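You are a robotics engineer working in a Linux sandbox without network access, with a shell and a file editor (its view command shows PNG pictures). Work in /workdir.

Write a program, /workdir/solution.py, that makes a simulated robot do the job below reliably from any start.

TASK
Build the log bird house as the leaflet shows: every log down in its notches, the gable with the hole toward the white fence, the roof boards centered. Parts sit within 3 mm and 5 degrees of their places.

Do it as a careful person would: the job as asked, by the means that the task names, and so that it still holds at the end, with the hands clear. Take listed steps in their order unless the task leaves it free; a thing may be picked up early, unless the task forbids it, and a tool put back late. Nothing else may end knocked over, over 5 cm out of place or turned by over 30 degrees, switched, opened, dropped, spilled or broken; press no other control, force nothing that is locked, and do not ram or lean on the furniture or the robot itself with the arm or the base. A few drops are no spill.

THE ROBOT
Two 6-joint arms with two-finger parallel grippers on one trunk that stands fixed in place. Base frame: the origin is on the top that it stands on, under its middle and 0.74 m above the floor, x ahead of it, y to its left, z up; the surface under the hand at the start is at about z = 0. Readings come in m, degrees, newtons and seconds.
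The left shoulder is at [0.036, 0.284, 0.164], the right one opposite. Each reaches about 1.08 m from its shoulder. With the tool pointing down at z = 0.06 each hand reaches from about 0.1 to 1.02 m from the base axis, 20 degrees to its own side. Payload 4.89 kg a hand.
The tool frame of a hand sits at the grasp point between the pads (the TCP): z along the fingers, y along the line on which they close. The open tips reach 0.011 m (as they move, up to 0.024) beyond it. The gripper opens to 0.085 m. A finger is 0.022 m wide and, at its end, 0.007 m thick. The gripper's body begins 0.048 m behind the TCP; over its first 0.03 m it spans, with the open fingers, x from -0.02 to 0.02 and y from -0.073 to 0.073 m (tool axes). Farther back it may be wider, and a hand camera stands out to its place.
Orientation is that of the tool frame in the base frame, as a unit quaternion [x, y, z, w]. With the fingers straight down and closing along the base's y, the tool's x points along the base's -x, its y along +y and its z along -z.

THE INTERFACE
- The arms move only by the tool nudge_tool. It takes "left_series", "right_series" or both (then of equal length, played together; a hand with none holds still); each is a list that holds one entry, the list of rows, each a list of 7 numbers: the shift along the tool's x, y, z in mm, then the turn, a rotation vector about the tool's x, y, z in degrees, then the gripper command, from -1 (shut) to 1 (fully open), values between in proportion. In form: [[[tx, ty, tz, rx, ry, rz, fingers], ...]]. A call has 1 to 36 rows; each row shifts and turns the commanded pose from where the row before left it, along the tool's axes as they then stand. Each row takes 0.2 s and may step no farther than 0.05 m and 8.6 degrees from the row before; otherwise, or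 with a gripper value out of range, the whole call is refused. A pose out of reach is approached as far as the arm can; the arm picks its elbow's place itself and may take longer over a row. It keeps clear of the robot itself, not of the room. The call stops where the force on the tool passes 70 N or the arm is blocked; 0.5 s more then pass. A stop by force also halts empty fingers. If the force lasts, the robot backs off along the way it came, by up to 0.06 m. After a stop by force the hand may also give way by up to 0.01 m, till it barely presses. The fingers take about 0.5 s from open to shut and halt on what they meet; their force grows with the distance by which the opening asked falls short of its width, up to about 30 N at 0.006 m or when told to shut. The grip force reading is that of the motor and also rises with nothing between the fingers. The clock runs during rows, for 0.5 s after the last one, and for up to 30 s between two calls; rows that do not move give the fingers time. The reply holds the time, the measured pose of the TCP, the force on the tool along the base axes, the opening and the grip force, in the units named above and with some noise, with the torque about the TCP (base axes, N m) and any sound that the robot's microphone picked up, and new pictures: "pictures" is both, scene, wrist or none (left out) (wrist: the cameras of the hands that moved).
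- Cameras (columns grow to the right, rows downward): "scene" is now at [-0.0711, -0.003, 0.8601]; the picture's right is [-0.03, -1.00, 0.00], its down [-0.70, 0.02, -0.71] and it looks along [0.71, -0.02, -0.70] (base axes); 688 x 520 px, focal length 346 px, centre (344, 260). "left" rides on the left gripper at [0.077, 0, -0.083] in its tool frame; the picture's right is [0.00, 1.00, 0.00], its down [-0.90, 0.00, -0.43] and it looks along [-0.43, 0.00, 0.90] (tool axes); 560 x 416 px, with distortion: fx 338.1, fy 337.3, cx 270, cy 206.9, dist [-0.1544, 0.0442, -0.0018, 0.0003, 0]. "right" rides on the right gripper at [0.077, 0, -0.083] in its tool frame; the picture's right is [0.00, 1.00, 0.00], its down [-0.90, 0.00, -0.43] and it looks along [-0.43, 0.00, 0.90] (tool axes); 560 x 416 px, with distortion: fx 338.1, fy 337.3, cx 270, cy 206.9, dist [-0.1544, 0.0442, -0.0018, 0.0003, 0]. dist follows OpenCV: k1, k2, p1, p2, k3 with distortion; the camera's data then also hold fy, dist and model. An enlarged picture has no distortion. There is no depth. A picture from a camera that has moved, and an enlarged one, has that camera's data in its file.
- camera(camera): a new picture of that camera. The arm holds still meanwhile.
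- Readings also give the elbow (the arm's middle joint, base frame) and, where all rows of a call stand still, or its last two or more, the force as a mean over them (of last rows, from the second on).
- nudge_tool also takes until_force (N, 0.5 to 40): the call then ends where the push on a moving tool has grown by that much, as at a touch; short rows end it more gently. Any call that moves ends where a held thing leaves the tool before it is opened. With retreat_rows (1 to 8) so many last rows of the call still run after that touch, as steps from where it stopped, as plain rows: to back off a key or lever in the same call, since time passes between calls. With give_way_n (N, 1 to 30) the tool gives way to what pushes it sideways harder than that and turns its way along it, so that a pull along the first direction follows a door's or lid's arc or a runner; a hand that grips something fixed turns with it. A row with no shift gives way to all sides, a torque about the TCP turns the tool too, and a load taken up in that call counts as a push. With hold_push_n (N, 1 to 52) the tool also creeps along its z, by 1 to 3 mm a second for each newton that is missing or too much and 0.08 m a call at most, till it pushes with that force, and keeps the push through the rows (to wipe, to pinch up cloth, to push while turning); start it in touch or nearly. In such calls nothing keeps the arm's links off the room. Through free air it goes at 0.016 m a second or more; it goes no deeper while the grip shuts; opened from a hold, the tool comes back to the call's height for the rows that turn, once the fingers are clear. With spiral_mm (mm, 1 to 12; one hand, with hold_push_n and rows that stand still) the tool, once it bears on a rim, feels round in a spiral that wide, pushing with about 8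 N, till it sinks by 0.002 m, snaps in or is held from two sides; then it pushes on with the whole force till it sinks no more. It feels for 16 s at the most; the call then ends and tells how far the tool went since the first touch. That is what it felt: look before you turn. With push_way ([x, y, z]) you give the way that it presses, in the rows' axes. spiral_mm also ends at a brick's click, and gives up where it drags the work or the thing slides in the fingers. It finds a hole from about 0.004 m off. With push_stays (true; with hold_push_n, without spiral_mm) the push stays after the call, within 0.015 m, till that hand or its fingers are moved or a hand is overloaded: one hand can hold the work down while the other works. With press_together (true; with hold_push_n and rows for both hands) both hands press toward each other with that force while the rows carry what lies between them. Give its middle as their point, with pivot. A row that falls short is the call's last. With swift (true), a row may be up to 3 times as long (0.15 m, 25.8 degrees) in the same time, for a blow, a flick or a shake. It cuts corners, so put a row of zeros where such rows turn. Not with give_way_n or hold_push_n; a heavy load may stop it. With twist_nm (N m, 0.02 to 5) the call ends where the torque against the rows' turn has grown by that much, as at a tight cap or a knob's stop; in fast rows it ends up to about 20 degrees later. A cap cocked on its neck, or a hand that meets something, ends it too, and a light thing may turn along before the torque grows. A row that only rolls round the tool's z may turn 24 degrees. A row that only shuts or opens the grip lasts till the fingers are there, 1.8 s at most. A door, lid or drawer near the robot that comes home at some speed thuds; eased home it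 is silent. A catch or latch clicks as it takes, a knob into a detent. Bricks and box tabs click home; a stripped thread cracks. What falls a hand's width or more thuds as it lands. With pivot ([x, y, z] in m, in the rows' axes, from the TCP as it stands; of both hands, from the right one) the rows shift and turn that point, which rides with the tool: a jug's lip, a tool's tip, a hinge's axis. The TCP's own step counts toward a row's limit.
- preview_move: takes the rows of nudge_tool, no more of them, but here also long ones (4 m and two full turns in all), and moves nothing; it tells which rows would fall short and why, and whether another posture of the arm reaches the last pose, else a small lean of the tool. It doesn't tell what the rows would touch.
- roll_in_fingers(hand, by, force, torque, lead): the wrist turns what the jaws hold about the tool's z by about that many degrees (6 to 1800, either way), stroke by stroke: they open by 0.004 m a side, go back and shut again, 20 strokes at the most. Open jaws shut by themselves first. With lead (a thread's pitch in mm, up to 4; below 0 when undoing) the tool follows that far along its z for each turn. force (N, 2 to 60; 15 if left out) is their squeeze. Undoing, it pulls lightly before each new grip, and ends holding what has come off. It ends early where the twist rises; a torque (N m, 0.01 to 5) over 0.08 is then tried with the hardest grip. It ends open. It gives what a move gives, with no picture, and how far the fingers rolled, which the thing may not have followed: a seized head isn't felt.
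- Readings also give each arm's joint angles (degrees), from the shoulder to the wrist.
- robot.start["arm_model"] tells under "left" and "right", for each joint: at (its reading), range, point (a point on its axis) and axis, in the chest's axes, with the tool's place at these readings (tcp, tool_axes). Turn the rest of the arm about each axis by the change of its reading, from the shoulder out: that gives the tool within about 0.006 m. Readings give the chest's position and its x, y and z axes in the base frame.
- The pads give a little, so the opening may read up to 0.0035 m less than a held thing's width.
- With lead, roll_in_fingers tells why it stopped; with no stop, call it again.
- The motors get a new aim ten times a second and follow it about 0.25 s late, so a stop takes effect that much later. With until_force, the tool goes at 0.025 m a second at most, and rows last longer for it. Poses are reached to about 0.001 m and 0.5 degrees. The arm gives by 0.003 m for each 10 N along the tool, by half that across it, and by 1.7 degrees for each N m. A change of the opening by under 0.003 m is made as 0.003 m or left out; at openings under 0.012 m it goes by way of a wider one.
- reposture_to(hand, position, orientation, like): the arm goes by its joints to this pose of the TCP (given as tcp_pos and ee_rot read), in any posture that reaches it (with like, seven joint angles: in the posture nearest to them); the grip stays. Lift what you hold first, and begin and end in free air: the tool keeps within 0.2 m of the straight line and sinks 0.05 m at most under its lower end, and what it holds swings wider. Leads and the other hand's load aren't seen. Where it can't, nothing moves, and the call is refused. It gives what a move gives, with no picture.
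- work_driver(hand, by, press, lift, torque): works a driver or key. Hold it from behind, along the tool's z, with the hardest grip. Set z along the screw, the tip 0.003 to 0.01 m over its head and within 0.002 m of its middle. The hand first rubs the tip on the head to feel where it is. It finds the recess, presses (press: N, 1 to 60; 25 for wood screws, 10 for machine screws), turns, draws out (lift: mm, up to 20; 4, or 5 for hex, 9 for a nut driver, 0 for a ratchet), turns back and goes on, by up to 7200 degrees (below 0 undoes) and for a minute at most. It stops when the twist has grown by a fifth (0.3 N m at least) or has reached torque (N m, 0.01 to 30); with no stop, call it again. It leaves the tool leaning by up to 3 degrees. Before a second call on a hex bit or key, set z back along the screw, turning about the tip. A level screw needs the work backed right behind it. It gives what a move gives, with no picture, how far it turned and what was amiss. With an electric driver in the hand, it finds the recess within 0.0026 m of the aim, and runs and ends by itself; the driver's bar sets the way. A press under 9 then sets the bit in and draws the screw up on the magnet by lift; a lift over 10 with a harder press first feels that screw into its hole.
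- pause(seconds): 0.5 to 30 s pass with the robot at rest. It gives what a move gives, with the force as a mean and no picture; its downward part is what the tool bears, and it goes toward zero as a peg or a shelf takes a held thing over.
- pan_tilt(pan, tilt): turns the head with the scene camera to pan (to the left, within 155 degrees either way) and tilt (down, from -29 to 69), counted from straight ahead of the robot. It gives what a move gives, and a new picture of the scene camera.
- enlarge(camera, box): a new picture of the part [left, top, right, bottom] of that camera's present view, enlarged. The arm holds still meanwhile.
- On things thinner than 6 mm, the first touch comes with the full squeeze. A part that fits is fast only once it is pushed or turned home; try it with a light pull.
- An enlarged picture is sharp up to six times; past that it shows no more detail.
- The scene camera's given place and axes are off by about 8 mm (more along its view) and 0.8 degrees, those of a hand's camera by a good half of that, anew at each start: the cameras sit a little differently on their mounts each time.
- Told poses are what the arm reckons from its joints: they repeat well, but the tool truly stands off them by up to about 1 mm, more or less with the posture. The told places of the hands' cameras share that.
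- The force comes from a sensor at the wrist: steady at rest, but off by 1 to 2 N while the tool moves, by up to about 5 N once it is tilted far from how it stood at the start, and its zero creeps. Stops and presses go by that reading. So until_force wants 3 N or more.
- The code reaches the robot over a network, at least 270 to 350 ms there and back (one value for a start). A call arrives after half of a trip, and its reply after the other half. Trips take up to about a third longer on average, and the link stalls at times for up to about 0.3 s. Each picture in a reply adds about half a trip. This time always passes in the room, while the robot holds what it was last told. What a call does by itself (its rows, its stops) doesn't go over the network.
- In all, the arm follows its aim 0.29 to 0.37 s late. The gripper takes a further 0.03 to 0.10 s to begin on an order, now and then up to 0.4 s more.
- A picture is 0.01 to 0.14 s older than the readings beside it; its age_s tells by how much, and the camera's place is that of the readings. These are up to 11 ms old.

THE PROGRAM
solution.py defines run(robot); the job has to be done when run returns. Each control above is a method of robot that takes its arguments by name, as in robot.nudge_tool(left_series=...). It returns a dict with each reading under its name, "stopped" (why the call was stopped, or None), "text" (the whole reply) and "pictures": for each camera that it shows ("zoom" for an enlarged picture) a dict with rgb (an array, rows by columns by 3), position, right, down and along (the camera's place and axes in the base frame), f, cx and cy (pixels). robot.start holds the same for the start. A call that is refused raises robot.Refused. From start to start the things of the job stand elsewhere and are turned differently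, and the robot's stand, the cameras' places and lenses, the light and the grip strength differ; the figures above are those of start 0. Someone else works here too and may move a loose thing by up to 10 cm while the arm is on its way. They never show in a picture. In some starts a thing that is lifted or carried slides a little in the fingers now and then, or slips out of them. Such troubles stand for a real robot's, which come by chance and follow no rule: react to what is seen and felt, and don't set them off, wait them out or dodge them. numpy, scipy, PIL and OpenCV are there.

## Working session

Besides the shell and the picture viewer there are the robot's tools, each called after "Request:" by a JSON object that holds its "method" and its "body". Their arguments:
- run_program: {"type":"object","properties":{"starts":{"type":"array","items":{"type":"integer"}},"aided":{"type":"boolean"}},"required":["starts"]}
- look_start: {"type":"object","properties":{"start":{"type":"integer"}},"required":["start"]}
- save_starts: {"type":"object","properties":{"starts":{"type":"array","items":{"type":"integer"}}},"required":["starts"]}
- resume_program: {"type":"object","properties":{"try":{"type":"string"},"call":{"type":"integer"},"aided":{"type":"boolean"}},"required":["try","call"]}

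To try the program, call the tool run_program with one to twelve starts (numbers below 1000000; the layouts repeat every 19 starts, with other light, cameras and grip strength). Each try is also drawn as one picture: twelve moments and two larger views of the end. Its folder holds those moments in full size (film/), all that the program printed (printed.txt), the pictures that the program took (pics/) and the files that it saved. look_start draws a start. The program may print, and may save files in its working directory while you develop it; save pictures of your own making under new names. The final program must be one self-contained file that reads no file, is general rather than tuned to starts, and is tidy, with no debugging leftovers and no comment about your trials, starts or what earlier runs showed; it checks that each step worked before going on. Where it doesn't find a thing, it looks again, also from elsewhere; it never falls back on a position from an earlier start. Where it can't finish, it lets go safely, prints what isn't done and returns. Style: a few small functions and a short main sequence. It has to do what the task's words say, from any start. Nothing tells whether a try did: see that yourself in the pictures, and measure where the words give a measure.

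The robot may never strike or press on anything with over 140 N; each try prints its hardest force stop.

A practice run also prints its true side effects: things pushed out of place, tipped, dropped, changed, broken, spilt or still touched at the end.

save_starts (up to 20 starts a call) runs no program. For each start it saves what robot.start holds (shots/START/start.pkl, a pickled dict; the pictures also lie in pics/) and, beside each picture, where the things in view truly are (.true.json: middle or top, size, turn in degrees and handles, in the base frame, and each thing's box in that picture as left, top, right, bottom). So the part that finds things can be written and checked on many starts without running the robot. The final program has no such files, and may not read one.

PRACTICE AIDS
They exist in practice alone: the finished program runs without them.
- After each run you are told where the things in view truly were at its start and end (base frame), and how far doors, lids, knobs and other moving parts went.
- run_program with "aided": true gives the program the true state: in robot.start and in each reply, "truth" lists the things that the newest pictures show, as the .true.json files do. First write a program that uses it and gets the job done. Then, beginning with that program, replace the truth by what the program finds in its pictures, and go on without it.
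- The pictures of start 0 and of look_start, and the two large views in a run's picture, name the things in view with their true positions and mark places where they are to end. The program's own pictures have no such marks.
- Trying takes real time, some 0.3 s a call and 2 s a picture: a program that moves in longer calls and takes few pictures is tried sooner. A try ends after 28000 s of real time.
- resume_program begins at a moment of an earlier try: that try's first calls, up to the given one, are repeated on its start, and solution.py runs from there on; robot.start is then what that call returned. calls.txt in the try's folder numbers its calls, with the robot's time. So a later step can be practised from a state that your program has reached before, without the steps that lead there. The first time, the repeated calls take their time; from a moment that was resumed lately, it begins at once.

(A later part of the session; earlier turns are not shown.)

```bash
cd /workdir; cat src/a_geometry.py src/b_vision.py
```

```text
"""Builds the log bird house.

The hand cameras find the parts by fitting their shapes to the edges in the pictures. A box model of the
room keeps arms and hands clear and decides which hand takes a part and how. Lengths are in metres.
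"""
import copy
import functools
import itertools

import cv2
import numpy as np
from scipy.optimize import least_squares
from scipy.sparse.csgraph import shortest_path
from scipy.spatial import ConvexHull
from scipy.spatial.transform import Rotation

MM = 0.001
DEG = np.pi / 180
STEP_UNITS = np.repeat([MM, DEG], 3)


class Trouble(Exception):
    """A step that didn't work."""


# ---------------------------------------------------------------- poses (4 x 4 matrices)

def shift(x=0.0, y=0.0, z=0.0):
    pose = np.eye(4)
    pose[:3, 3] = x, y, z
    return pose


def twist(v):
    """The pose of a shift v[:3] and a rotation vector v[3:]."""
    pose = shift(*v[:3])
    pose[:3, :3] = cv2.Rodrigues(np.array(v[3:], float))[0]
    return pose


def untwist(pose):
    return np.r_[pose[:3, 3], Rotation.from_matrix(pose[:3, :3]).as_rotvec()]


def turn(axis, degrees):
    return twist(np.eye(6)[3 + 'xyz'.index(axis)] * degrees * DEG)


def inv(pose):
    return np.linalg.inv(pose)


def apply(pose, points):
    return points @ pose[:3, :3].T + pose[:3, 3]


def moved(frame, bodies):
    """Bodies are pairs of a shape and its pose."""
    return [(shape, frame @ pose) for shape, pose in bodies]


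def unit(v):
    return v / np.linalg.norm(v, axis=-1, keepdims=True)


def level(pose):
    """The nearest pose that stands upright on the table."""
    return shift(*pose[:2, 3]) @ turn('z', np.arctan2(pose[1, 0], pose[0, 0]) / DEG)


def between(a, b, step):
    """Poses on the straight way from a to b, about a step apart."""
    v = untwist(inv(a) @ b)
    count = 1 + int((np.linalg.norm(v[:3]) + 0.3 * np.linalg.norm(v[3:])) / step)
    return [a @ twist(v * (k + 1) / count) for k in range(count)]


def gap(a, b):
    """Distance and angle (degrees) between two poses."""
    cosine = ((a[:3, :3] * b[:3, :3]).sum() - 1) / 2
    return np.linalg.norm(a[:3, 3] - b[:3, 3]), np.arccos(min(1, max(-1, cosine))) / DEG


# ---------------------------------------------------------------- shapes

def block(x, y, z):
    """The corners of a box, from its ranges in mm."""
    return np.array(list(itertools.product(x, y, z))) * MM


def slab(outline):
    """The corners of an (x, z) outline in mm that is as thick as a log."""
    return np.array([(x, y, z) for x, z in outline for y in (-10, 10)]) * MM


class Shape:
    """A union of convex solids, with points along its edges and with boxes around it."""

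    def __init__(self, solids, step=2.5 * MM, one_box=True):
        self.solids, self.step = solids, step
        groups = [np.concatenate(solids)] if one_box else solids
        self.boxes = [((g.max(0) + g.min(0)) / 2, np.ptp(g, axis=0) / 2) for g in groups]

    def crate(self):
        """The shape of the boxes, with a little to spare."""
        return Shape([middle + (half + 2 * MM) * block(*[(-1000, 1000)] * 3) for middle, half in self.boxes])

    def faces(self):
        faces = [np.unique(ConvexHull(s).equations.round(7), axis=0) for s in self.solids]
        most = max(map(len, faces))
        return np.array([np.r_[f, f[[0] * (most - len(f))]] for f in faces], np.float32)

    def edges(self):
        """Rows of a point, the edge's direction and the normals of the two faces that meet there."""
        edges = np.array([row for solid in self.solids for row in self.edge_points(ConvexHull(solid))])
        for own, other in ((2, 3), (3, 2)):
            normal = edges[:, own]
            beyond = edges[:, 0] + unit(np.cross(np.cross(normal, edges[:, other]), normal)) * 0.2 * MM
            runs_on = self.holds(beyond - normal * 0.02 * MM) & ~self.holds(beyond + normal * 0.02 * MM)
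            edges = edges[~runs_on]
        return edges

    def skin(self):
        """Points on the boxes, about a centimetre apart."""
        points = []
        for middle, half in self.boxes:
            grid = np.array(list(itertools.product(*[np.linspace(-1, 1, 2 + int(h / 0.007)) for h in half])))
            points.append(middle + half * grid[abs(grid).max(1) == 1])
        return np.concatenate(points)

    def edge_points(self, hull):
        for i, neighbours in enumerate(hull.neighbors):
            for j in neighbours[neighbours > i]:
                first, second = hull.equations[[i, j], :3]
                if first @ second < 0.98:
                    a, b = hull.points[np.intersect1d(hull.simplices[i], hull.simplices[j])]
                    count = int(round(np.linalg.norm(b - a) / self.step))
                    for k in range(count):
                        yield a + (b - a) * (k + 0.5) / count, unit(b - a), first, second

    def heights(self, points):
        return np.tensordot(points.astype(np.float32), self.faces[..., :3], (-1, -1)) + self.faces[..., 3]

    def holds(self, points):
        return (self.heights(points).max(-1) < 0).any(-1)

    def hides(self, points, eye):
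        """Which points lie behind the shape, seen from the eye."""
        near, far = self.heights(points) + 0.05 * MM, self.heights(eye)
        share = near / (near - far + 1e-12)
        enter = np.where(near > 0, np.where(far < 0, share, 2), 0).max(-1)
        leave = np.where(far > 0, np.where(near < 0, share, -1), 1).min(-1)
        return (enter < leave).any(-1)


def log_shape(length, notch, bottom=-11):
    """An eight-sided log along x, with a notch above and below near either end."""
    def piece(*rings):
        return np.array([(x, sy * y, max(sz * z, bottom)) for x, ring in rings for y, z in ring
                         for sy in (-1, 1) for sz in (-1, 1)]) * MM

    full, eased, neck = [(10, 5.9), (5, 10.8)], [(10, 4.9), (5, 9.8)], [(10, 4.8), (9.2, 5.5)]
    inner, outer, end = notch - 10.6, notch + 10.6, length / 2
    solids = [piece((-inner, eased), (1 - inner, full), (inner - 1, full), (inner, eased))]
    for s in (-1, 1):
        solids.append(piece((s * inner, neck), (s * outer, neck)))
        solids.append(piece((s * outer, eased), (s * (outer + 1), full), (s * (end - 1), full), (s * end, eased)))
    return Shape(solids)


def gable_shape():
    """A gable along x; the origin is in the middle of its base."""
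    def roof(x):
        return x, EAVE[1] + (EAVE[0] - x) * np.tan(PITCH * DEG)

    half = [[(84, 0), (84, 18.9), (78.3, 18.9), EAVE, (EAVE[0], 0)],
            [(EAVE[0], 0), EAVE, roof(55.6), (55.6, 0)],
            [(55.6, 5.4), roof(55.6), roof(34.4), (34.4, 5.4)],
            [(34.4, 0), roof(34.4), roof(11.6), (10.6, 60.5), (10.6, 0)]]
    middle = slab([(-10.6, 0), (10.6, 0), (10.6, RIDGE_SEAT), (-10.6, RIDGE_SEAT)])
    return Shape([middle] + [slab([(s * x, z) for x, z in outline]) for outline in half for s in (-1, 1)], one_box=False)


def fence_shape():
    posts = [block((125.5, 130.5), (y - 2.5, y + 2.5), (22, 38)) for y in range(-75, 76, 25)]
    return Shape([block((125, 131), (-80, 80), (38, 43))] + posts)


EAVE, PITCH, RIDGE_SEAT = (73.9, 12.9), 38.0, 52.5
SHORT, LONG, GABLE = log_shape(150, 45), log_shape(180, 60), gable_shape()
BOARD = Shape([block((-90, 90), (-19, 19), (-4.5, 4.5))])

# The floor's origin is under the middle of the house, and its x points to the fence.
FLOOR = [(Shape([block((-100, 135), (-90, 90), (0, 22))]), shift()), (fence_shape(), shift())]
FLOOR += [(log_shape(180, 60, bottom=0), shift(0, y * MM, 22 * MM)) for y in (-45, 45)]

# A stand's origin is under the middle of its card's lower edge, and the card leans toward its x.
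STAND = [(Shape([block((0, 3), (-208, 208), (0, 306))], 8 * MM), shift(z=3 * MM) @ turn('y', 30)),
         (Shape([block((0, 195), (-208, 208), (0, 3))], 8 * MM), shift())]

# The porch rail's origin is under its inner edge; a post stands on it.
RAIL_TOP = [(Shape([block((400, 950), (-162, 0), (89, 90))], 10 * MM), shift())]
RAIL = [(Shape([block((-500, 1500), (-162, 0), (0, 90)), block((950, 1150), (-162, -20), (90, 1000))], one_box=False), shift())]
TABLE = [(Shape([block((-500, 1500), (-1500, 1500), (-500, 0))]), shift())]


# ---------------------------------------------------------------- pictures

FAINT, CLEARLY = 0.05, 8


class View:
    """A picture with its camera; screens are the (shape, pose) of what stands before the lens."""

    def __init__(self, picture, mount=np.eye(4), offset=np.zeros(3)):
        self.told = shift(*(picture['position'] + offset))
        axes = np.column_stack([picture['right'], picture['down'], picture['along']])
        self.told[:3, :3] = Rotation.from_matrix(axes).as_matrix()
        self.pose = self.told @ mount
        self.focal = np.array([picture['f'], picture.get('fy', picture['f'])])
        self.centre = np.array([picture['cx'], picture['cy']])
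        self.dist = picture.get('dist', np.zeros(5))
        self.rgb = cv2.GaussianBlur(picture['rgb'].astype(np.float32), (0, 0), 0.7)
        self.screens = []

    def project(self, points):
        local = apply(inv(self.pose), points)
        x, y = np.moveaxis(local[..., :2] / np.maximum(local[..., 2:], MM), -1, 0).clip(-1.5, 1.5)
        k1, k2, p1, p2 = self.dist[:4]
        r2 = x * x + y * y
        grow = 1 + k1 * r2 + k2 * r2 * r2
        bent = np.stack([x * grow + 2 * p1 * x * y + p2 * (r2 + 2 * x * x),
                         y * grow + p1 * (r2 + 2 * y * y) + 2 * p2 * x * y], -1)
        return bent * self.focal + self.centre

    def colours(self, pixels):
        return cv2.remap(self.rgb, pixels.astype(np.float32), None, cv2.INTER_LINEAR, borderMode=cv2.BORDER_REPLICATE)

    def shows(self, points, others=()):
        """Which points lie in the picture and behind nothing."""
        pixels = self.project(points)
        seen = ((pixels > 3) & (pixels < np.array(self.rgb.shape[1::-1]) - 4)).all(-1)
        for shape, pose in self.screens + list(others):
            back = inv(pose)
            seen[seen] = ~shape.hides(apply(back, points[seen]), apply(back, self.pose[:3, 3]))
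        return seen


class Outline:
    """The outline that bodies (shape, pose within the frame) have in a view, and the contrast across it."""

    def __init__(self, view, bodies, frame, others, reach):
        self.view, self.reach = view, reach
        placed = moved(frame, bodies)
        edges = np.concatenate([shape.edges @ pose[:3, :3].T + np.outer([1, 0, 0, 0], pose[:3, 3]) for shape, pose in placed])
        facing = np.einsum('nij,nj->ni', edges[:, 2:], unit(view.pose[:3, 3] - edges[:, 0]))
        edges = edges[(facing.min(1) < 0) & (facing.max(1) > 0)]
        outward = unit(edges[:, 2] + edges[:, 3])
        seen = view.shows(edges[:, 0], placed + list(others))
        points, along, outward = edges[seen, 0], edges[seen, 1], outward[seen]
        self.points = apply(inv(frame), points)
        self.pixels = view.project(points)
        normals = unit((view.project(points + along * MM) - self.pixels)[:, ::-1] * (1, -1) + 1e-9)
        self.normals = normals * np.sign(((view.project(points + outward * MM) - self.pixels) * normals).sum(1, keepdims=True))
        self.slopes = np.stack([self.offsets(frame @ twist(step)) for step in np.eye(6) * 1e-4], 1) / 1e-4
        self.contrast = self.measure() if len(points) else np.zeros((0, 4 * reach + 1))

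    def offsets(self, frame):
        """How far the outline moves outward, in pixels, with the bodies at another frame."""
        return ((self.view.project(apply(frame, self.points)) - self.pixels) * self.normals).sum(1)

    def measure(self):
        steps = np.arange(-2 * self.reach - 1, 2 * self.reach + 2) / 2
        rgb = self.view.colours(self.pixels[:, None] + self.normals[:, None] * steps[:, None])
        change = rgb[:, 2:] - rgb[:, :-2]
        tones = change @ np.array([[0.25, 0.25, 0.25], [1, 0, -1], [-0.7, 1.4, -0.7]]).T
        level = cv2.blur(rgb.mean(-1), (13, 1))[:, 1:-1]
        return np.linalg.norm(tones, axis=-1) / (level + 25)

    def nearest_edges(self, within):
        """For each point the offset to the clearest edge nearby, and how clear that is (0 to 1)."""
        c, rows = self.contrast, np.arange(len(self.contrast))
        steps = np.arange(1 - 2 * self.reach, 2 * self.reach) / 2
        peaks = c[:, 1:-1] * (c[:, 1:-1] >= c[:, :-2]) * (c[:, 1:-1] > c[:, 2:])
        best = (peaks * np.exp(-(steps / within) ** 2) * (abs(steps) <= 1.5 * within)).argmax(1)
        a, b, d = (c[rows, best + k] for k in range(3))
        offset = steps[best] + 0.25 * (a - d) / np.minimum(a - 2 * b + d, -1e-9)
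        strength = peaks[rows, best] * (abs(steps[best]) <= 1.5 * within)
        return np.where(strength > 0, offset, 0), strength ** 2 / (strength ** 2 + FAINT ** 2)


def scan(outlines, spread):
    """The step, among a grid over the three widest freedoms, that gathers the most contrast."""
    slopes = np.concatenate([o.slopes for o in outlines])
    contrast = np.concatenate([o.contrast for o in outlines]).astype(np.float32)
    keep = slice(None, None, 1 + len(slopes) // 700)
    slopes, contrast = slopes[keep], (contrast / (contrast + 3 * FAINT))[keep]
    travel = np.percentile(abs(slopes), 98, axis=0) * spread
    wide = np.argsort(-travel)[:3]
    halves = np.clip(np.ceil(travel[wide] / 1.5), 1, 9).astype(int)
    steps = np.zeros((np.prod(2 * halves + 1), 6))
    steps[:, wide] = list(itertools.product(*[np.linspace(-1, 1, 2 * h + 1) for h in halves])) * spread[wide]
    coarse = (travel[wide] / halves).max()
    contrast = cv2.dilate(contrast, np.ones((1, 2 * int(coarse / 1.5) + 1), np.uint8))
    columns = ((steps @ slopes.T) * 2 + contrast.shape[1] / 2).astype(np.int32).clip(0, contrast.shape[1] - 1)
    best = steps[contrast[np.arange(len(slopes)), columns].sum(1).argmax()]
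    narrower = spread.copy()
    narrower[wide] *= np.minimum(1, 2 / halves)
    return best, narrower, coarse


class Fit:
    """The frame, within spread (mm and degrees along its own axes) of a guess, that lays bodies on the pictures' edges.

    match is the share of their outline that has an edge under it; doubt is how loosely each freedom is held.
    """

    def __init__(self, views, bodies, guess, spread, others=()):
        spread = np.array(spread) * STEP_UNITS
        self.pose, self.match, self.support, self.doubt, self.outlines = guess, 0.0, -np.inf, spread, []
        left, coarse = spread, np.inf
        while coarse > 1.6:
            outlines = [Outline(v, bodies, self.pose, others, 60 if coarse > 4 else 16) for v in views]
            if sum(len(o.points) for o in outlines) < 20:
                return
            step, left, coarse = scan(outlines, left)
            self.pose = self.pose @ twist(step)
        for within in (2.5, 1.8, 1.2, 1.2):
            self.outlines = [Outline(v, bodies, self.pose, others, 5) for v in views]
            self.settle(within, untwist(inv(guess) @ self.pose), spread)

    def settle(self, within, strayed, spread):
        slopes = np.concatenate([o.slopes for o in self.outlines])
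        offsets, clear = np.concatenate([o.nearest_edges(within) for o in self.outlines], 1)
        step = np.zeros(6)
        for _ in range(4):
            weights = clear / (1 + ((offsets - slopes @ step) / (within / 2)) ** 2)
            normal = slopes.T @ (slopes * weights[:, None]) / 2 + np.diag(spread ** -2.0)
            step = np.linalg.solve(normal, slopes.T @ (weights * offsets) / 2 - strayed / spread ** 2)
        self.pose = self.pose @ twist(step)
        self.covariance = inv(normal)
        self.doubt = np.sqrt(np.diag(self.covariance))
        self.hits = clear * (abs(offsets - slopes @ step) < 1)
        self.match = self.hits.sum() / max(len(offsets), 20)
        self.support = (self.hits - 0.5).sum()


def locate(views, shape, expected, slight, wide, others=(), likely=lambda pose: True):
    """The fit of a shape about where it is expected, or at a likely pose farther off where the pictures clearly say so."""
    near, far = (Fit(views, [(shape, shift())], expected, spread, others) for spread in (slight, wide))
    print('      locate %.0f %.0f' % (near.support, far.support), untwist(inv(expected) @ far.pose) / STEP_UNITS)  #D
    return far if far.support > near.support + CLEARLY and likely(far.pose) else near


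def calibrate(views, frame):
    """How the camera truly sits on its mount, and the floor's frame, from views of the floor."""
    usual = np.r_[(4.5, 4.5, 4.5, 0.45, 0.45, 0.45) * STEP_UNITS, (50, 50, 0.7, 0.2, 0.2, 10) * STEP_UNITS]
    x = np.zeros(12)

    def misses(x):
        floor = frame @ twist(x[6:])
        return np.r_[x / usual, np.ravel([weigh @ untwist(inv(told @ twist(x[:6]) @ seen) @ floor) for told, seen, weigh in sightings])]

    for spread in (20, 8, 4):
        sightings = []
        for view in views:
            view.pose = view.told @ twist(x[:6])
            fit = Fit([view], FLOOR, frame @ twist(x[6:]), spread * np.array([1, 1, 0.6, 0.06, 0.06, 0.15]))
            if fit.match > 0.45:
                noise = 4 * fit.covariance + np.diag(((0.5, 0.5, 0.5, 0.15, 0.15, 0.1) * STEP_UNITS) ** 2)
                sightings.append((view.told, inv(view.pose) @ fit.pose, inv(np.linalg.cholesky(noise))))
        x = least_squares(misses, x, loss='soft_l1', x_scale=usual).x
        print('calibration', len(sightings), abs(misses(x)[12:]).reshape(-1, 6).max(1), x / np.tile(STEP_UNITS, 2))  #D
    if (abs(misses(x)[12:]).reshape(-1, 6).max(1) < 3).sum() < max(4, len(views) - 1):
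        raise Trouble('the views of the floor do not agree')
    return twist(x[:6]), level(frame @ twist(x[6:]))
```

```bash
cd /workdir; cat src/c_robot.py src/d_arm.py
```

```text
# ---------------------------------------------------------------- the robot's build

SIDES = {'left': 1, 'right': -1}
WIDE_OPEN = 0.085
DOWN = np.diag([-1.0, 1.0, -1.0, 1.0])
LENS = shift(0.077, 0, -0.083) @ turn('y', -25.5) @ turn('z', 90)
WRIST, UPPER_ARM, FOREARM = 0.242, 0.425, 0.392
UP = np.array([0.0, 0.0, 1.0])
PLENTY = 0.03

PALM = Shape([block((-20, 20), (-73, 73), (-90, -48)), block((-55, -30), (-18, 18), (-127, -88)),
              block((35, 102), (-18, 18), (-125, -78))], one_box=False)


def pointing(x, y, z, yaw=0, tilt=0, lean=0):
    """A tool's pose; with no tilt or lean its fingers point straight down."""
    return shift(x, y, z) @ turn('z', yaw) @ turn('y', tilt) @ turn('x', lean) @ DOWN


def fingertip(width):
    """How far the tips reach beyond the tool's origin."""
    return np.sqrt(0.057 ** 2 - (width / 2 - 0.0055) ** 2) - 0.0327


@functools.lru_cache(None)
def fingers(millimetres):
    half, tip = millimetres / 2, fingertip(millimetres * MM) / MM
    pads = [block((-11, 11), (s * half, s * (half + 8)), (tip - 38, tip)) for s in (-1, 1)]
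    knuckles = [block((-15, 15), (s * half, s * (half + 31)), (-48, tip - 36)) for s in (-1, 1)]
    return Shape(pads + knuckles, one_box=False)


@functools.lru_cache(None)
def finger_screen(millimetres):
    """A little more than what the fingers hide from a camera."""
    half, tip = millimetres / 2, fingertip(millimetres * MM) / MM
    pads = [np.r_[block((-13, 13), (s * (half - 1.5), s * (half + 11)), (tip + 2,)),
                  block((-16, 16), (s * (half - 1.5), s * (half + 19)), (tip - 40,))] for s in (-1, 1)]
    knuckles = [np.r_[block((-17, 17), (s * (half - 1.5), s * (half + 27)), (tip - 35,)),
                      block((-22, 22), (s * 4, s * 73), (-52, -90))] for s in (-1, 1)]
    return Shape(pads + knuckles)


def arm_axes(side, place, way):
    """The arm's base and wrist, and its directions ahead, inward and along the wrist, for a tool's place and z."""
    s = SIDES[side]
    base, wrist = np.array([0.06, 0.42 * s, 0.164]), place - WRIST * way
    x, y, _ = (wrist - base).T
    heading = np.arctan2(y, x) + s * np.arcsin(np.minimum(0.134 / np.hypot(x, y), 1))
    ahead = np.column_stack([np.cos(heading), np.sin(heading), 0 * x])
    leftward = np.cross(UP, ahead)
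    return base, wrist, ahead, -s * leftward, unit(np.cross(way, leftward))


def rolls(side, poses):
    """The angle of the last joint."""
    x, z = poses[:, :3, 0], poses[:, :3, 2]
    along = arm_axes(side, poses[:, :3, 3], z)[4]
    return np.arctan2((x * np.cross(z, along)).sum(1), -(x * along).sum(1))


def links(side, poses):
    """The arm's links as capsules (from, to, radius) for tool poses, and how far within easy reach these are."""
    z = poses[:, :3, 2]
    base, wrist, ahead, inward, along = arm_axes(side, poses[:, :3, 3], z)
    hinge = wrist - 0.1 * along
    out, up = ((hinge - base) * ahead).sum(1), hinge[:, 2] - base[2]
    span = np.hypot(out, up)
    lean = np.arctan2(out, up) - np.arccos(np.minimum((UPPER_ARM ** 2 + span ** 2 - FOREARM ** 2) / (2 * UPPER_ARM * span), 1))
    upper = ahead * np.sin(lean)[:, None] + UP * np.cos(lean)[:, None]
    shoulder = base + 0.138 * inward
    elbow = base + 0.007 * inward + UPPER_ARM * upper
    below = 0.03 * (ahead * np.cos(lean)[:, None] - UP * np.sin(lean)[:, None])
    corners = [shoulder + below + way * 0.036 * inward for way in (-1, 1)]
    capsules = [(corner, corner + 0.44 * upper, 0.032) for corner in corners]
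    capsules += [(shoulder, shoulder + 0.42 * upper, 0.058), (shoulder - 0.1 * inward, shoulder + 0.04 * inward, 0.06),
                 (elbow - 0.025 * inward, elbow + 0.17 * inward, 0.058), (elbow, hinge - 0.127 * inward, 0.038),
                 (hinge - 0.165 * inward, hinge, 0.04), (hinge - 0.035 * along, wrist, 0.04),
                 (wrist - 0.037 * z, wrist + 0.117 * z, 0.04)]
    limits = [span - 0.3, 2 * (0.808 - span), 0.1 * (168 * DEG - abs(rolls(side, poses))),
              0.3 * (0.93 - abs((z * inward).sum(1))), 0.2 * (along[:, 2] + 0.8), 0.2 * ((along * ahead).sum(1) + 0.1)]
    return capsules, np.min(limits, 0)


def blend(side, a, b, shares):
    """Poses on the way from a to b; the last joint turns evenly and so stays in its range."""
    ends = np.array([a, b])
    weights = np.column_stack([1 - shares, shares])
    place, z, roll = weights @ ends[:, :3, 3], unit(weights @ ends[:, :3, 2]), weights @ rolls(side, ends)[:, None]
    along = arm_axes(side, place, z)[4]
    x = np.sin(roll) * np.cross(z, along) - np.cos(roll) * along
    poses = np.tile(np.eye(4), (len(shares), 1, 1))
    poses[:, :3] = np.stack([x, np.cross(z, x), z, place], -1)
    return poses


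# ---------------------------------------------------------------- clearances

def boxes_of(bodies):
    """Obstacles are rounded boxes: the way into their frame, their half sizes and their rounding."""
    return [(inv(pose @ shift(*middle)), half, 0.0) for shape, pose in bodies for middle, half in shape.boxes]


def capsule_box(a, b, radius):
    pose = shift(*(a + b) / 2)
    pose[:3, :3] = np.linalg.svd((b - a)[None])[2].T
    return inv(pose), np.array([np.linalg.norm(b - a) / 2, 0, 0]), radius


def hand_boxes(pose, width):
    return boxes_of([(PALM, pose), (fingers(round(width / MM)), pose)])


def arm_boxes(side, pose, width):
    return [capsule_box(a[0], b[0], radius) for a, b, radius in links(side, pose[None])[0]] + hand_boxes(pose, width)


def clearance(clouds, boxes, plenty=PLENTY + 0.01):
    """For each cloud of points its least distance from the boxes, up to a distance that is plenty."""
    least = np.full(len(clouds), plenty, float)
    if not boxes:
        return least
    backs, halves, radii = (np.array(column, np.float32) for column in zip(*boxes))

    def distances(points, k):
        beyond = abs(backs[k, :3, :3] @ points + backs[k, :3, 3:]) - halves[k, :, None]
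        return np.sqrt((np.maximum(beyond, 0) ** 2).sum(1)) + np.minimum(beyond.max(1), 0) - radii[k, None]

    clouds = clouds.astype(np.float32).transpose(0, 2, 1)
    middles = clouds.mean(2)
    sizes = np.sqrt(((clouds - middles[..., None]) ** 2).sum(1).max(1))
    near, cloud = np.nonzero(distances(middles.T, slice(None)) - sizes < plenty)
    for part in (slice(first, first + 500) for first in range(0, len(near), 500)):
        np.minimum.at(least, cloud[part], distances(clouds[cloud[part]], near[part]).min(1))
    return least


def shape_clearance(shape, poses, boxes):
    return clearance(shape.skin @ poses[:, :3, :3].transpose(0, 2, 1) + poses[:, None, :3, 3], boxes)


def arm_clearance(side, poses, boxes):
    """The room that is left around the arm and the palm, beyond what they need; below zero where out of reach."""
    capsules, room = links(side, poses)
    room = np.minimum(room, PLENTY)
    for a, b, radius in capsules:
        left = room > -0.02
        shares = np.linspace(0, 1, 2 + int(np.linalg.norm(b[0] - a[0]) / 0.02))[:, None]
        points = a[left, None] + (b - a)[left, None] * shares
        room[left] = np.minimum(room[left], clearance(points, boxes, radius + 0.04) - radius - 0.007)
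    left = room > -0.02
    room[left] = np.minimum(room[left], shape_clearance(PALM, poses[left], boxes) - 0.007)
    return room


# ---------------------------------------------------------------- an arm

class Arm:
    """One arm: its moves, its camera and what it holds (part, at the pose hold within the tool's frame)."""

    def __init__(self, robot, side):
        self.robot, self.side = robot, side
        self.rest = pointing(0.48, 0.28 * SIDES[side], 0.5)
        self.mount, self.offset, self.bias = np.eye(4), np.zeros(3), np.zeros(3)
        self.asked = WIDE_OPEN
        self.part = self.hold = None
        self.read(robot.start)
        self.pose = self.measured

    def read(self, reply):
        self.measured = shift(*(reply[self.side + '_tcp_pos'] + self.bias))
        self.measured[:3, :3] = Rotation.from_quat(reply[self.side + '_ee_rot']).as_matrix()
        self.width = reply[self.side + '_gripper_width']
        self.force = np.array(reply[self.side + '_contact_force'])  #D

    def nudge(self, steps, **options):
        rows = [[*map(float, step / STEP_UNITS), 2 * self.asked / WIDE_OPEN - 1] for step in steps]
        return self.robot.nudge_tool(**{self.side + '_series': [rows]}, **options)

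    def play(self, poses, **options):
        """Runs through the poses, one to a row. Tells why it stopped short, if it did."""
        for first in range(0, len(poses), 36):
            chain = [self.pose, *poses[first:first + 36]]
            reply = self.nudge([untwist(inv(a) @ b) for a, b in zip(chain, chain[1:])], pictures='none', **options)
            self.read(reply)
            self.pose = chain[-1]
            if reply['stopped']:
                self.pose = self.measured
                return reply['stopped']
        return None

    def rows_to(self, start, goal, pace):
        """Poses from start to goal that begin and end gently."""
        fine = blend(self.side, start, goal, np.linspace(0, 1, 13))
        count = int(np.ceil(12 * max(effort(a, b, pace) for a, b in zip(fine, fine[1:])) + 1.05))
        weights = np.r_[0.3, 0.7, np.ones(count - 3), 0.7, 0.3] if count > 2 else np.ones(count)
        return list(blend(self.side, start, goal, np.cumsum(weights) / weights.sum()))

    def follow(self, *goals, pace=1.0, **options):
        stops = [self.pose, *goals]
        return self.play([pose for a, b in zip(stops, stops[1:]) for pose in self.rows_to(a, b, pace)], **options)

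    def grip(self, opening):
        self.asked = min(opening, WIDE_OPEN)
        self.play([self.pose])

    def look(self):
        """A view from the hand. Its camera's place tells the tool's pose more steadily than the readings do."""
        reply = self.nudge([np.zeros(6)], pictures='wrist')
        view = View(reply['pictures'][self.side], self.mount, self.offset)
        self.pose = view.told @ inv(LENS)
        self.bias = self.pose[:3, 3] - reply[self.side + '_tcp_pos']
        self.read(reply)
        view.screens = [(finger_screen(round(self.width / MM)), self.pose)]
        return view

    def boxes(self, pose):
        load = [(self.part.kind.shape, pose @ self.hold)] if self.part else []
        return arm_boxes(self.side, pose, self.width) + boxes_of(load)

    def room(self, poses, boxes):
        """The room that is left around the arm, its fingers and what they hold."""
        room = arm_clearance(self.side, poses, boxes)
        near = room > -0.02
        tips = shape_clearance(fingers(round(max(self.asked, self.width) / MM)), poses[near], boxes)
        if self.part:
            tips = np.minimum(tips, shape_clearance(self.part.kind.shape, poses[near] @ self.hold, boxes))
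        room[near] = np.minimum(room[near], tips - 3 * MM)
        return room

    def route(self, goal, boxes):
        """The stops on a good way to a goal; where the usual stops don't do, others around both ends are tried."""
        stops, chance = [self.pose, goal, self.rest], np.random.default_rng(0)
        for end in (self.pose, goal):
            stops += [shift(z=rise) @ end for rise in (0.04, 0.1, 0.18)]
            for turned in blend(self.side, shift(z=0.04) @ end, self.rest, np.array([0.15, 0.35, 0.6])):
                stops += [turned, shift(*(turned - end)[:3, 3]) @ end]
        way = self.way_through(np.array(stops), boxes)
        for size in () if way else np.linspace(0.1, 1, 60):
            for end in (self.pose, goal):
                stops.append(shift(*size * chance.normal((0, 0, 0.1), 0.07)) @ end @ twist(np.r_[0, 0, 0, size * chance.normal(0, 0.35, 3)]))
        return way or self.way_through(np.array(stops), boxes)

    def way_through(self, stops, boxes):
        """The way from the first stop to the second that is short and well clear of the boxes; empty if there is none."""
        rooms = self.room(stops, boxes)
        free = (rooms > 0) | (np.arange(len(stops)) < 2)
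        stops, rooms, angles = stops[free], rooms[free], rolls(self.side, stops[free])
        rows = np.array([[effort(a, b, 1) for a in stops] for b in stops]) + abs(angles - angles[:, None]) / (16 * DEG)
        costs, known = 3 + rows, set()
        while len(known) < 500:
            before, way = shortest_path(costs, directed=False, indices=1, return_predecessors=True)[1], [0]
            while before[way[-1]] >= 0:
                way.append(before[way[-1]])
            legs = {(min(leg), max(leg)) for leg in zip(way, way[1:])} - known
            if not legs:
                return list(stops[way[1:]])
            for i, j in legs:
                room = self.room(blend(self.side, stops[i], stops[j], np.linspace(0, 1, 4 + int(2 * rows[i, j]))), boxes)
                passable = room.min() > min(0, rooms[[i, j]].min() - 2 * MM)
                costs[i, j] = costs[j, i] = passable * (3 + rows[i, j] * (1 + 6 * np.mean((1 - room / PLENTY) ** 2)))
            known |= legs
        return []


def effort(a, b, pace):
    """How many rows it takes from one pose to another."""
    distance, angle = gap(a, b)
    return max(distance / (0.045 * pace), angle / 8)
```

```bash
cd /workdir; cat src/e_plan.py src/f_find.py
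```

```text
# ---------------------------------------------------------------- parts, their places and the ways to hold them

TILTS = 0, -8, 8, -16, 16, -25, 25, -35, 35, -45, 45, -55, 55
GRASP = np.dtype([('tool', float, (4, 4)), ('way', float, 3), ('width', int), ('cost', float)])


class Kind:
    """What the parts of one kind share: a shape, the turns that leave it the same, its rests on a table, and grasps.

    A hold is (roll about x, width, height of the line that the tool aims at, how far below it the tips reach,
    offsets along x, cost), in degrees and mm. Each is tried with the tool tilted about its closing line.
    Grasps from which the camera sees the mark count as better. A round part follows fingers that lean,
    and how it is rolled shows only from close by.
    """

    def __init__(self, name, shape, tint, turns, mark, holds, is_round=False):
        self.name, self.shape, self.tint, self.is_round = name, shape, tint, is_round
        self.rolls = (0, 90, 45, 135) if is_round else (0,)
        self.turns = np.array([shift()] + [turn(axis, 180) for axis in turns])
        self.corners = np.concatenate(shape.solids)
        self.spine = np.linspace(-0.95, 0.95, 9)[:, None] * (self.corners[:, 0].max(), 0, 0) + UP * (self.corners[:, 2].min() + 4.5 * MM)
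        self.rests = [self.rest(roll) for roll in sorted({hold[0] for hold in holds}, key=abs)]
        grasps = []
        for roll, width, height, reach, offsets, cost in holds:
            for offset, tilt in itertools.product(offsets, TILTS):
                beyond = (reach - 11 * np.sin(abs(tilt) * DEG)) / np.cos(tilt * DEG)
                tool = shift(offset * MM, 0, height * MM) @ turn('x', roll) @ turn('y', tilt) @ DOWN
                tool = tool @ shift(z=beyond * MM - fingertip(width * MM))
                x, y, z = apply(inv(tool @ LENS), np.array(mark) * MM)
                awkward = (tilt / 25) ** 2 + (offset / 30) ** 2 + max(-tilt / 12, 0) ** 2 + 3 * (abs(y) > 0.55 * z)
                grasps.append((tool, turn('x', roll)[:3, 2], width, cost + awkward))
        grasps = np.rec.array(grasps, GRASP)
        self.grasps = grasps[shape_clearance(PALM, grasps.tool, boxes_of([(shape, shift())])) > 5 * MM]

    def rest(self, roll):
        """The pose in which it lies on the table, rolled by so many degrees."""
        return shift(z=-apply(turn('x', roll), self.corners)[:, 2].min()) @ turn('x', roll)


def log_kind(name, shape, notch):
    offsets = [o for o in (0, -10, 10, -20, 20, -30, 30, -42, 42) if abs(o) < notch - 12] + [-notch - 20, notch + 20]
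    holds = [(0, 20, 0, reach, offsets, cost) for reach, cost in ((8.3, 0), (5.3, 1), (2.5, 3))]
    return Kind(name, shape, 'wood', 'xyz', (10 - notch, 0, 8), holds, is_round=True)


SHORT_LOG, LONG_LOG = log_kind('short log', SHORT, 45), log_kind('long log', LONG, 60)
GABLE_END = Kind('gable', GABLE, 'wood', 'z', (-76, 0, 15),
                 [(0, 20, 30, 10, (0, -12, 12, -24, 24, -36, 36), 0), (90, 60, 30, 5, (0,), 0), (-90, 60, 30, 5, (0,), 0)])
ROOF_BOARD = Kind('roof board', BOARD, 'green', 'xyz', (-90, 0, 4),
                  [(0, 38, 0, 1.5, (0, -10, 10, -20, 20, -30, 30, -45, 45, -60, 60), 0)])
KINDS = SHORT_LOG, LONG_LOG, GABLE_END, ROOF_BOARD


class Part:
    """A loose part. A perched one lies on other things; hole tells for a gable whether it is the one with the hole."""

    def __init__(self, kind, pose, perched=False):
        self.kind, self.pose, self.perched = kind, pose, perched
        self.hole, self.ring, self.penalty = None, None, 0

    @property
    def body(self):
        return self.kind.shape, self.pose

    @property
    def spine(self):
        return apply(self.pose, self.kind.spine)

    def fits(self, place):
        return self.kind is place.kind and self.hole == place.hole

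    def matches(self, other):
        return other.kind is self.kind and min(np.linalg.norm(self.spine - spine, axis=1).max() for spine in (other.spine, other.spine[::-1])) < 0.03

    def runs_into(self, bodies):
        return clearance(self.spine[None], boxes_of(bodies))[0] < 2 * MM


class Place:
    """Where a part belongs on the floor; the fingers let go of it at release, and it comes down to there with a slant."""

    def __init__(self, name, kind, pose, release=shift(), slant=0.0, hole=None):
        self.name, self.kind, self.pose, self.release, self.slant, self.hole = name, kind, pose, pose @ release, slant, hole

    def above(self, height):
        return self.release @ shift(0, self.slant * min(height, 8 * MM), height)


def leaflet_steps():
    """The places, step by step as on the leaflet."""
    steps = []
    for layer in range(3):
        z = (33 + 22 * layer) * MM
        steps.append([Place(f'short log in layer {layer + 1}', SHORT_LOG, shift(x * MM, 0, z) @ turn('z', 90)) for x in (60, -60)])
        steps.append([Place(f'long log in layer {layer + 1}', LONG_LOG, shift(0, y * MM, z + 11 * MM)) for y in (45, -45)])
    top = shift(z=88 * MM)
    steps.append([Place(name, GABLE_END, top @ shift(x * MM) @ turn('z', 90), hole=x > 0)
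                  for name, x in (('gable with the hole', 60), ('plain gable', -60))])
    steps.append([Place('ridge log', LONG_LOG, top @ shift(z=(RIDGE_SEAT + 5.5) * MM))])
    slopes = [top @ turn('z', side) @ shift(0, -EAVE[0] * MM, EAVE[1] * MM) @ turn('x', PITCH) for side in (0, 180)]
    steps.append([Place('lower roof board', ROOF_BOARD, s @ shift(0, 19 * MM, 4.5 * MM), shift(0, 1.2 * MM, 0.3 * MM), 0.5) for s in slopes])
    steps.append([Place('upper roof board', ROOF_BOARD, s @ shift(0, 57 * MM, 4.5 * MM), shift(0, 6.5 * MM, 7.5 * MM)) for s in slopes])
    return steps


STEPS = leaflet_steps()


def cramp(side, frames, grasps, boxes, spare, rise):
    """A cost for how cramped grasps of parts at frames are, with fingers that open by spare and rise; inf where they won't do."""
    tools, ways = frames @ grasps.tool, (frames[..., :3, :3] @ grasps.way[..., None])[..., 0]
    widths = np.broadcast_to(grasps.width, ways.shape[:-1])
    room = np.where(tools[..., 2, 2] < -0.45, PLENTY, -1.0)
    for width, distance in itertools.product(set(widths.flat), (0, rise / 2, rise)):
        left = (room > 0) & (widths == width)
        poses = tools[left]
        poses[:, :3, 3] += ways[left] * distance
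        free = links(side, poses)[1] > 0
        free[free] = shape_clearance(fingers(width + spare), poses[free], boxes) > 0.8 * MM
        room[left] = np.where(free, room[left], -1)
        if free.any():
            left &= room > 0
            room[left] = np.minimum(room[left], arm_clearance(side, poses[free], boxes))
    return np.where(room > 0, 2 * (1 - room / 0.015).clip(0) ** 2, np.inf)


def cheapest(costs, further, bound=np.inf):
    """The least sum, if under a bound, of the costs and of further ones that are slow to work out, and its index."""
    order, best = np.argsort(costs), None
    for first in range(0, len(order), 80):
        batch = order[first:first + 80]
        batch = batch[costs[batch] < bound]
        if not len(batch):
            break
        totals = costs[batch] + further(batch)
        if totals.min() < bound:
            bound, best = totals.min(), batch[totals.argmin()]
    return bound, best


# ---------------------------------------------------------------- finding things on the table

CELL = 3 * MM
CELLS = np.stack(np.meshgrid(np.arange(0.38, 1.12, CELL), np.arange(-0.85, 0.85, CELL), [0], indexing='ij'), -1)[:, :, 0]


def tints(rgb):
    """How surely colours are those of bare wood and of green paint, from -1 to 1."""
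    r, g, b = np.moveaxis(np.log(rgb + 8), -1, 0)
    return {'wood': ((r - b - 0.02) / 0.12).clip(-1, 1), 'green': ((g - (r + b) / 2 - 0.15) / 0.08).clip(-1, 1)}


def table_maps(views, known, height):
    """The tints at a height above the table, seen from above; zero where no view shows it."""
    points = CELLS + UP * height
    known = [(shape.crate, pose) for shape, pose in known]
    maps, count = {'wood': 0, 'green': 0}, 1e-6
    for view in views:
        seen = view.shows(points, known)
        count = count + seen
        for name, tint in tints(view.colours(view.project(points))).items():
            maps[name] = maps[name] + tint * seen
    return {name: (total / count).astype(np.float32) for name, total in maps.items()}


def rectangles(tint, length, width):
    """Poses on the table where a rectangle of that size stands out from a map, the clearest first."""
    reach = int(np.hypot(length, width) / 2 / CELL) + 4
    around = np.stack(np.meshgrid(*[np.arange(-reach, reach + 1) * CELL] * 2, [0], indexing='ij'), -1)[:, :, 0]
    yaws, scores = np.arange(-90, 90, 4), []
    for yaw in yaws:
        x, y, _ = np.moveaxis(abs(apply(turn('z', -yaw), around)), -1, 0)
        inside = (x < length / 2) & (y < width / 2 - 2 * MM)
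        flanks = (x < length / 2) & (abs(y - width / 2 - 6 * MM) < 3.5 * MM)
        scores.append(cv2.filter2D(tint, -1, 0.6 * inside / inside.sum() - 0.4 * flanks / flanks.sum()))
    best, yaw = np.max(scores, 0), yaws[np.argmax(scores, 0)]
    while best.max() > 0.4:
        cell = np.unravel_index(best.argmax(), best.shape)
        pose = shift(*CELLS[cell]) @ turn('z', yaw[cell])
        yield pose
        x, y, _ = np.moveaxis(abs(apply(inv(pose), CELLS)), -1, 0)
        best[(x < 0.6 * length) & (y < 0.7 * width)] = 0


def views_showing(views, pose, count, others=()):
    """The few views that show the most of what lies around a pose, from nearest."""
    points = apply(pose, block((-70, 0, 70), (-10, 10), (25,)))
    worth = [view.shows(points, others).sum() / np.linalg.norm(view.pose[:3, 3] - pose[:3, 3]) for view in views]
    return [views[i] for i in np.argsort(worth)[::-1][:count] if worth[i] > 0]


def find_floor(views):
    """The floor's frame, as well as cameras that aren't set yet tell it."""
    for middle in itertools.islice(rectangles(table_maps(views, [], 20 * MM)['wood'], 0.235, 0.18), 3):
        near = views_showing(views, middle, 3)
        frames = [middle @ turn('z', yaw) @ shift(-17.5 * MM) for yaw in (0, 180)]
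        fits = max(([Fit([view], FLOOR, frame, (20, 20, 8, 1, 1, 4)) for view in near] for frame in frames),
                   key=lambda fits: sum(fit.support for fit in fits))
        best = max(fits, key=lambda fit: fit.support)
        if best.match > 0.5:
            return level(best.pose)
    return None


def find_stand(views, x, yaw):
    """The fit of a leaflet stand that stands about x ahead."""
    guesses = [shift(x, y) @ turn('z', yaw + off) for y in np.arange(-0.24, 0.25, 0.06) for off in (-8, 0, 8)]
    fits = [Fit([view], STAND, guess, (35, 35, 4, 0.5, 0.5, 5)) for guess in guesses for view in views]
    best = sorted(fits, key=lambda fit: -fit.support)[:4]
    return max((Fit(views, STAND, level(fit.pose), (12, 12, 2, 0.3, 0.3, 2)) for fit in best), key=lambda fit: fit.support)


def find_rail(views):
    fits = [Fit(views, RAIL_TOP, shift(0, y), (0.1, 30, 5, 0.5, 0.3, 0.5)) for y in np.arange(-0.8, -0.5, 0.05)]
    return max(fits, key=lambda fit: fit.support)


def stands_out(fit, tint):
    """Whether a fitted outline has the tint within it, and less of it around."""
    inside, outside = (np.concatenate([tints(o.view.colours(o.pixels[None] + o.normals * step))[tint][0] for o in fit.outlines
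                                       if len(o.points)]).mean() for step in (-4, 4))
    return inside > 0.4 and inside - outside > 0.4


def fit_part(views, kind, guess, spread, others):
    """The fit of a part. A round one may be rolled, which the fit's pose leaves out."""
    fits = []
    for roll in kind.rolls:
        fits.append(Fit(views, [(kind.shape, turn('x', roll))], guess, spread, others))
        if fits[-1].match > 0.75:
            break
    return max(fits, key=lambda fit: fit.support)


def identify(views, spot, tint, known):
    """The part that explains a bar at a spot best, and its fit."""
    near, fits = views_showing(views, spot, 3, known), []
    for kind in (kind for kind in KINDS if kind.tint == tint):
        for rest in kind.rests:
            guess, spread = spot @ shift(0, -11 * MM * rest[1, 2]) @ rest, np.abs(rest[:3, :3].T) @ [(22, 0.5), (7, 0.5), (2, 4)]
            fits.append((fit_part(near, kind, guess, spread.T.ravel(), known), kind, rest))
    fit, kind, rest = max(fits, key=lambda option: option[0].support)
    return Part(kind, level(fit.pose @ inv(rest)) @ rest), fit


def find_parts(views, known):
    """The parts that lie loose in the views, apart from the known bodies."""
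    found, maps = [], table_maps(views, known, 12 * MM)
    for tint, width in (('wood', 0.022), ('green', 0.038)):
        for spot in itertools.islice(rectangles(maps[tint], 0.16, width), 30):
            part, fit = identify(views, spot, tint, known)
            if fit.match > 0.45 and stands_out(fit, tint):
                found.append((fit.support, part))
                part.fit = fit  #D
    parts = []
    for _, part in sorted(found, key=lambda pair: -pair[0]):
        if not part.runs_into(known + [other.body for other in parts]):
            parts.append(part)
    return parts


def ring_contrast(view, gable):
    """How clearly a view shows the rim of a hole on a gable's face."""
    face = np.sign(apply(inv(gable), view.pose[:3, 3])[1])
    around = np.linspace(0, 2 * np.pi, 24, endpoint=False)
    rings = np.array([[(r * np.cos(a), 10 * face, 27.6 + r * np.sin(a)) for a in around] for r in (9, 15)]) * MM
    inner, outer = np.log(view.colours(view.project(apply(gable, rings))) + 15)
    return np.median(np.linalg.norm(inner - outer, axis=1))
```

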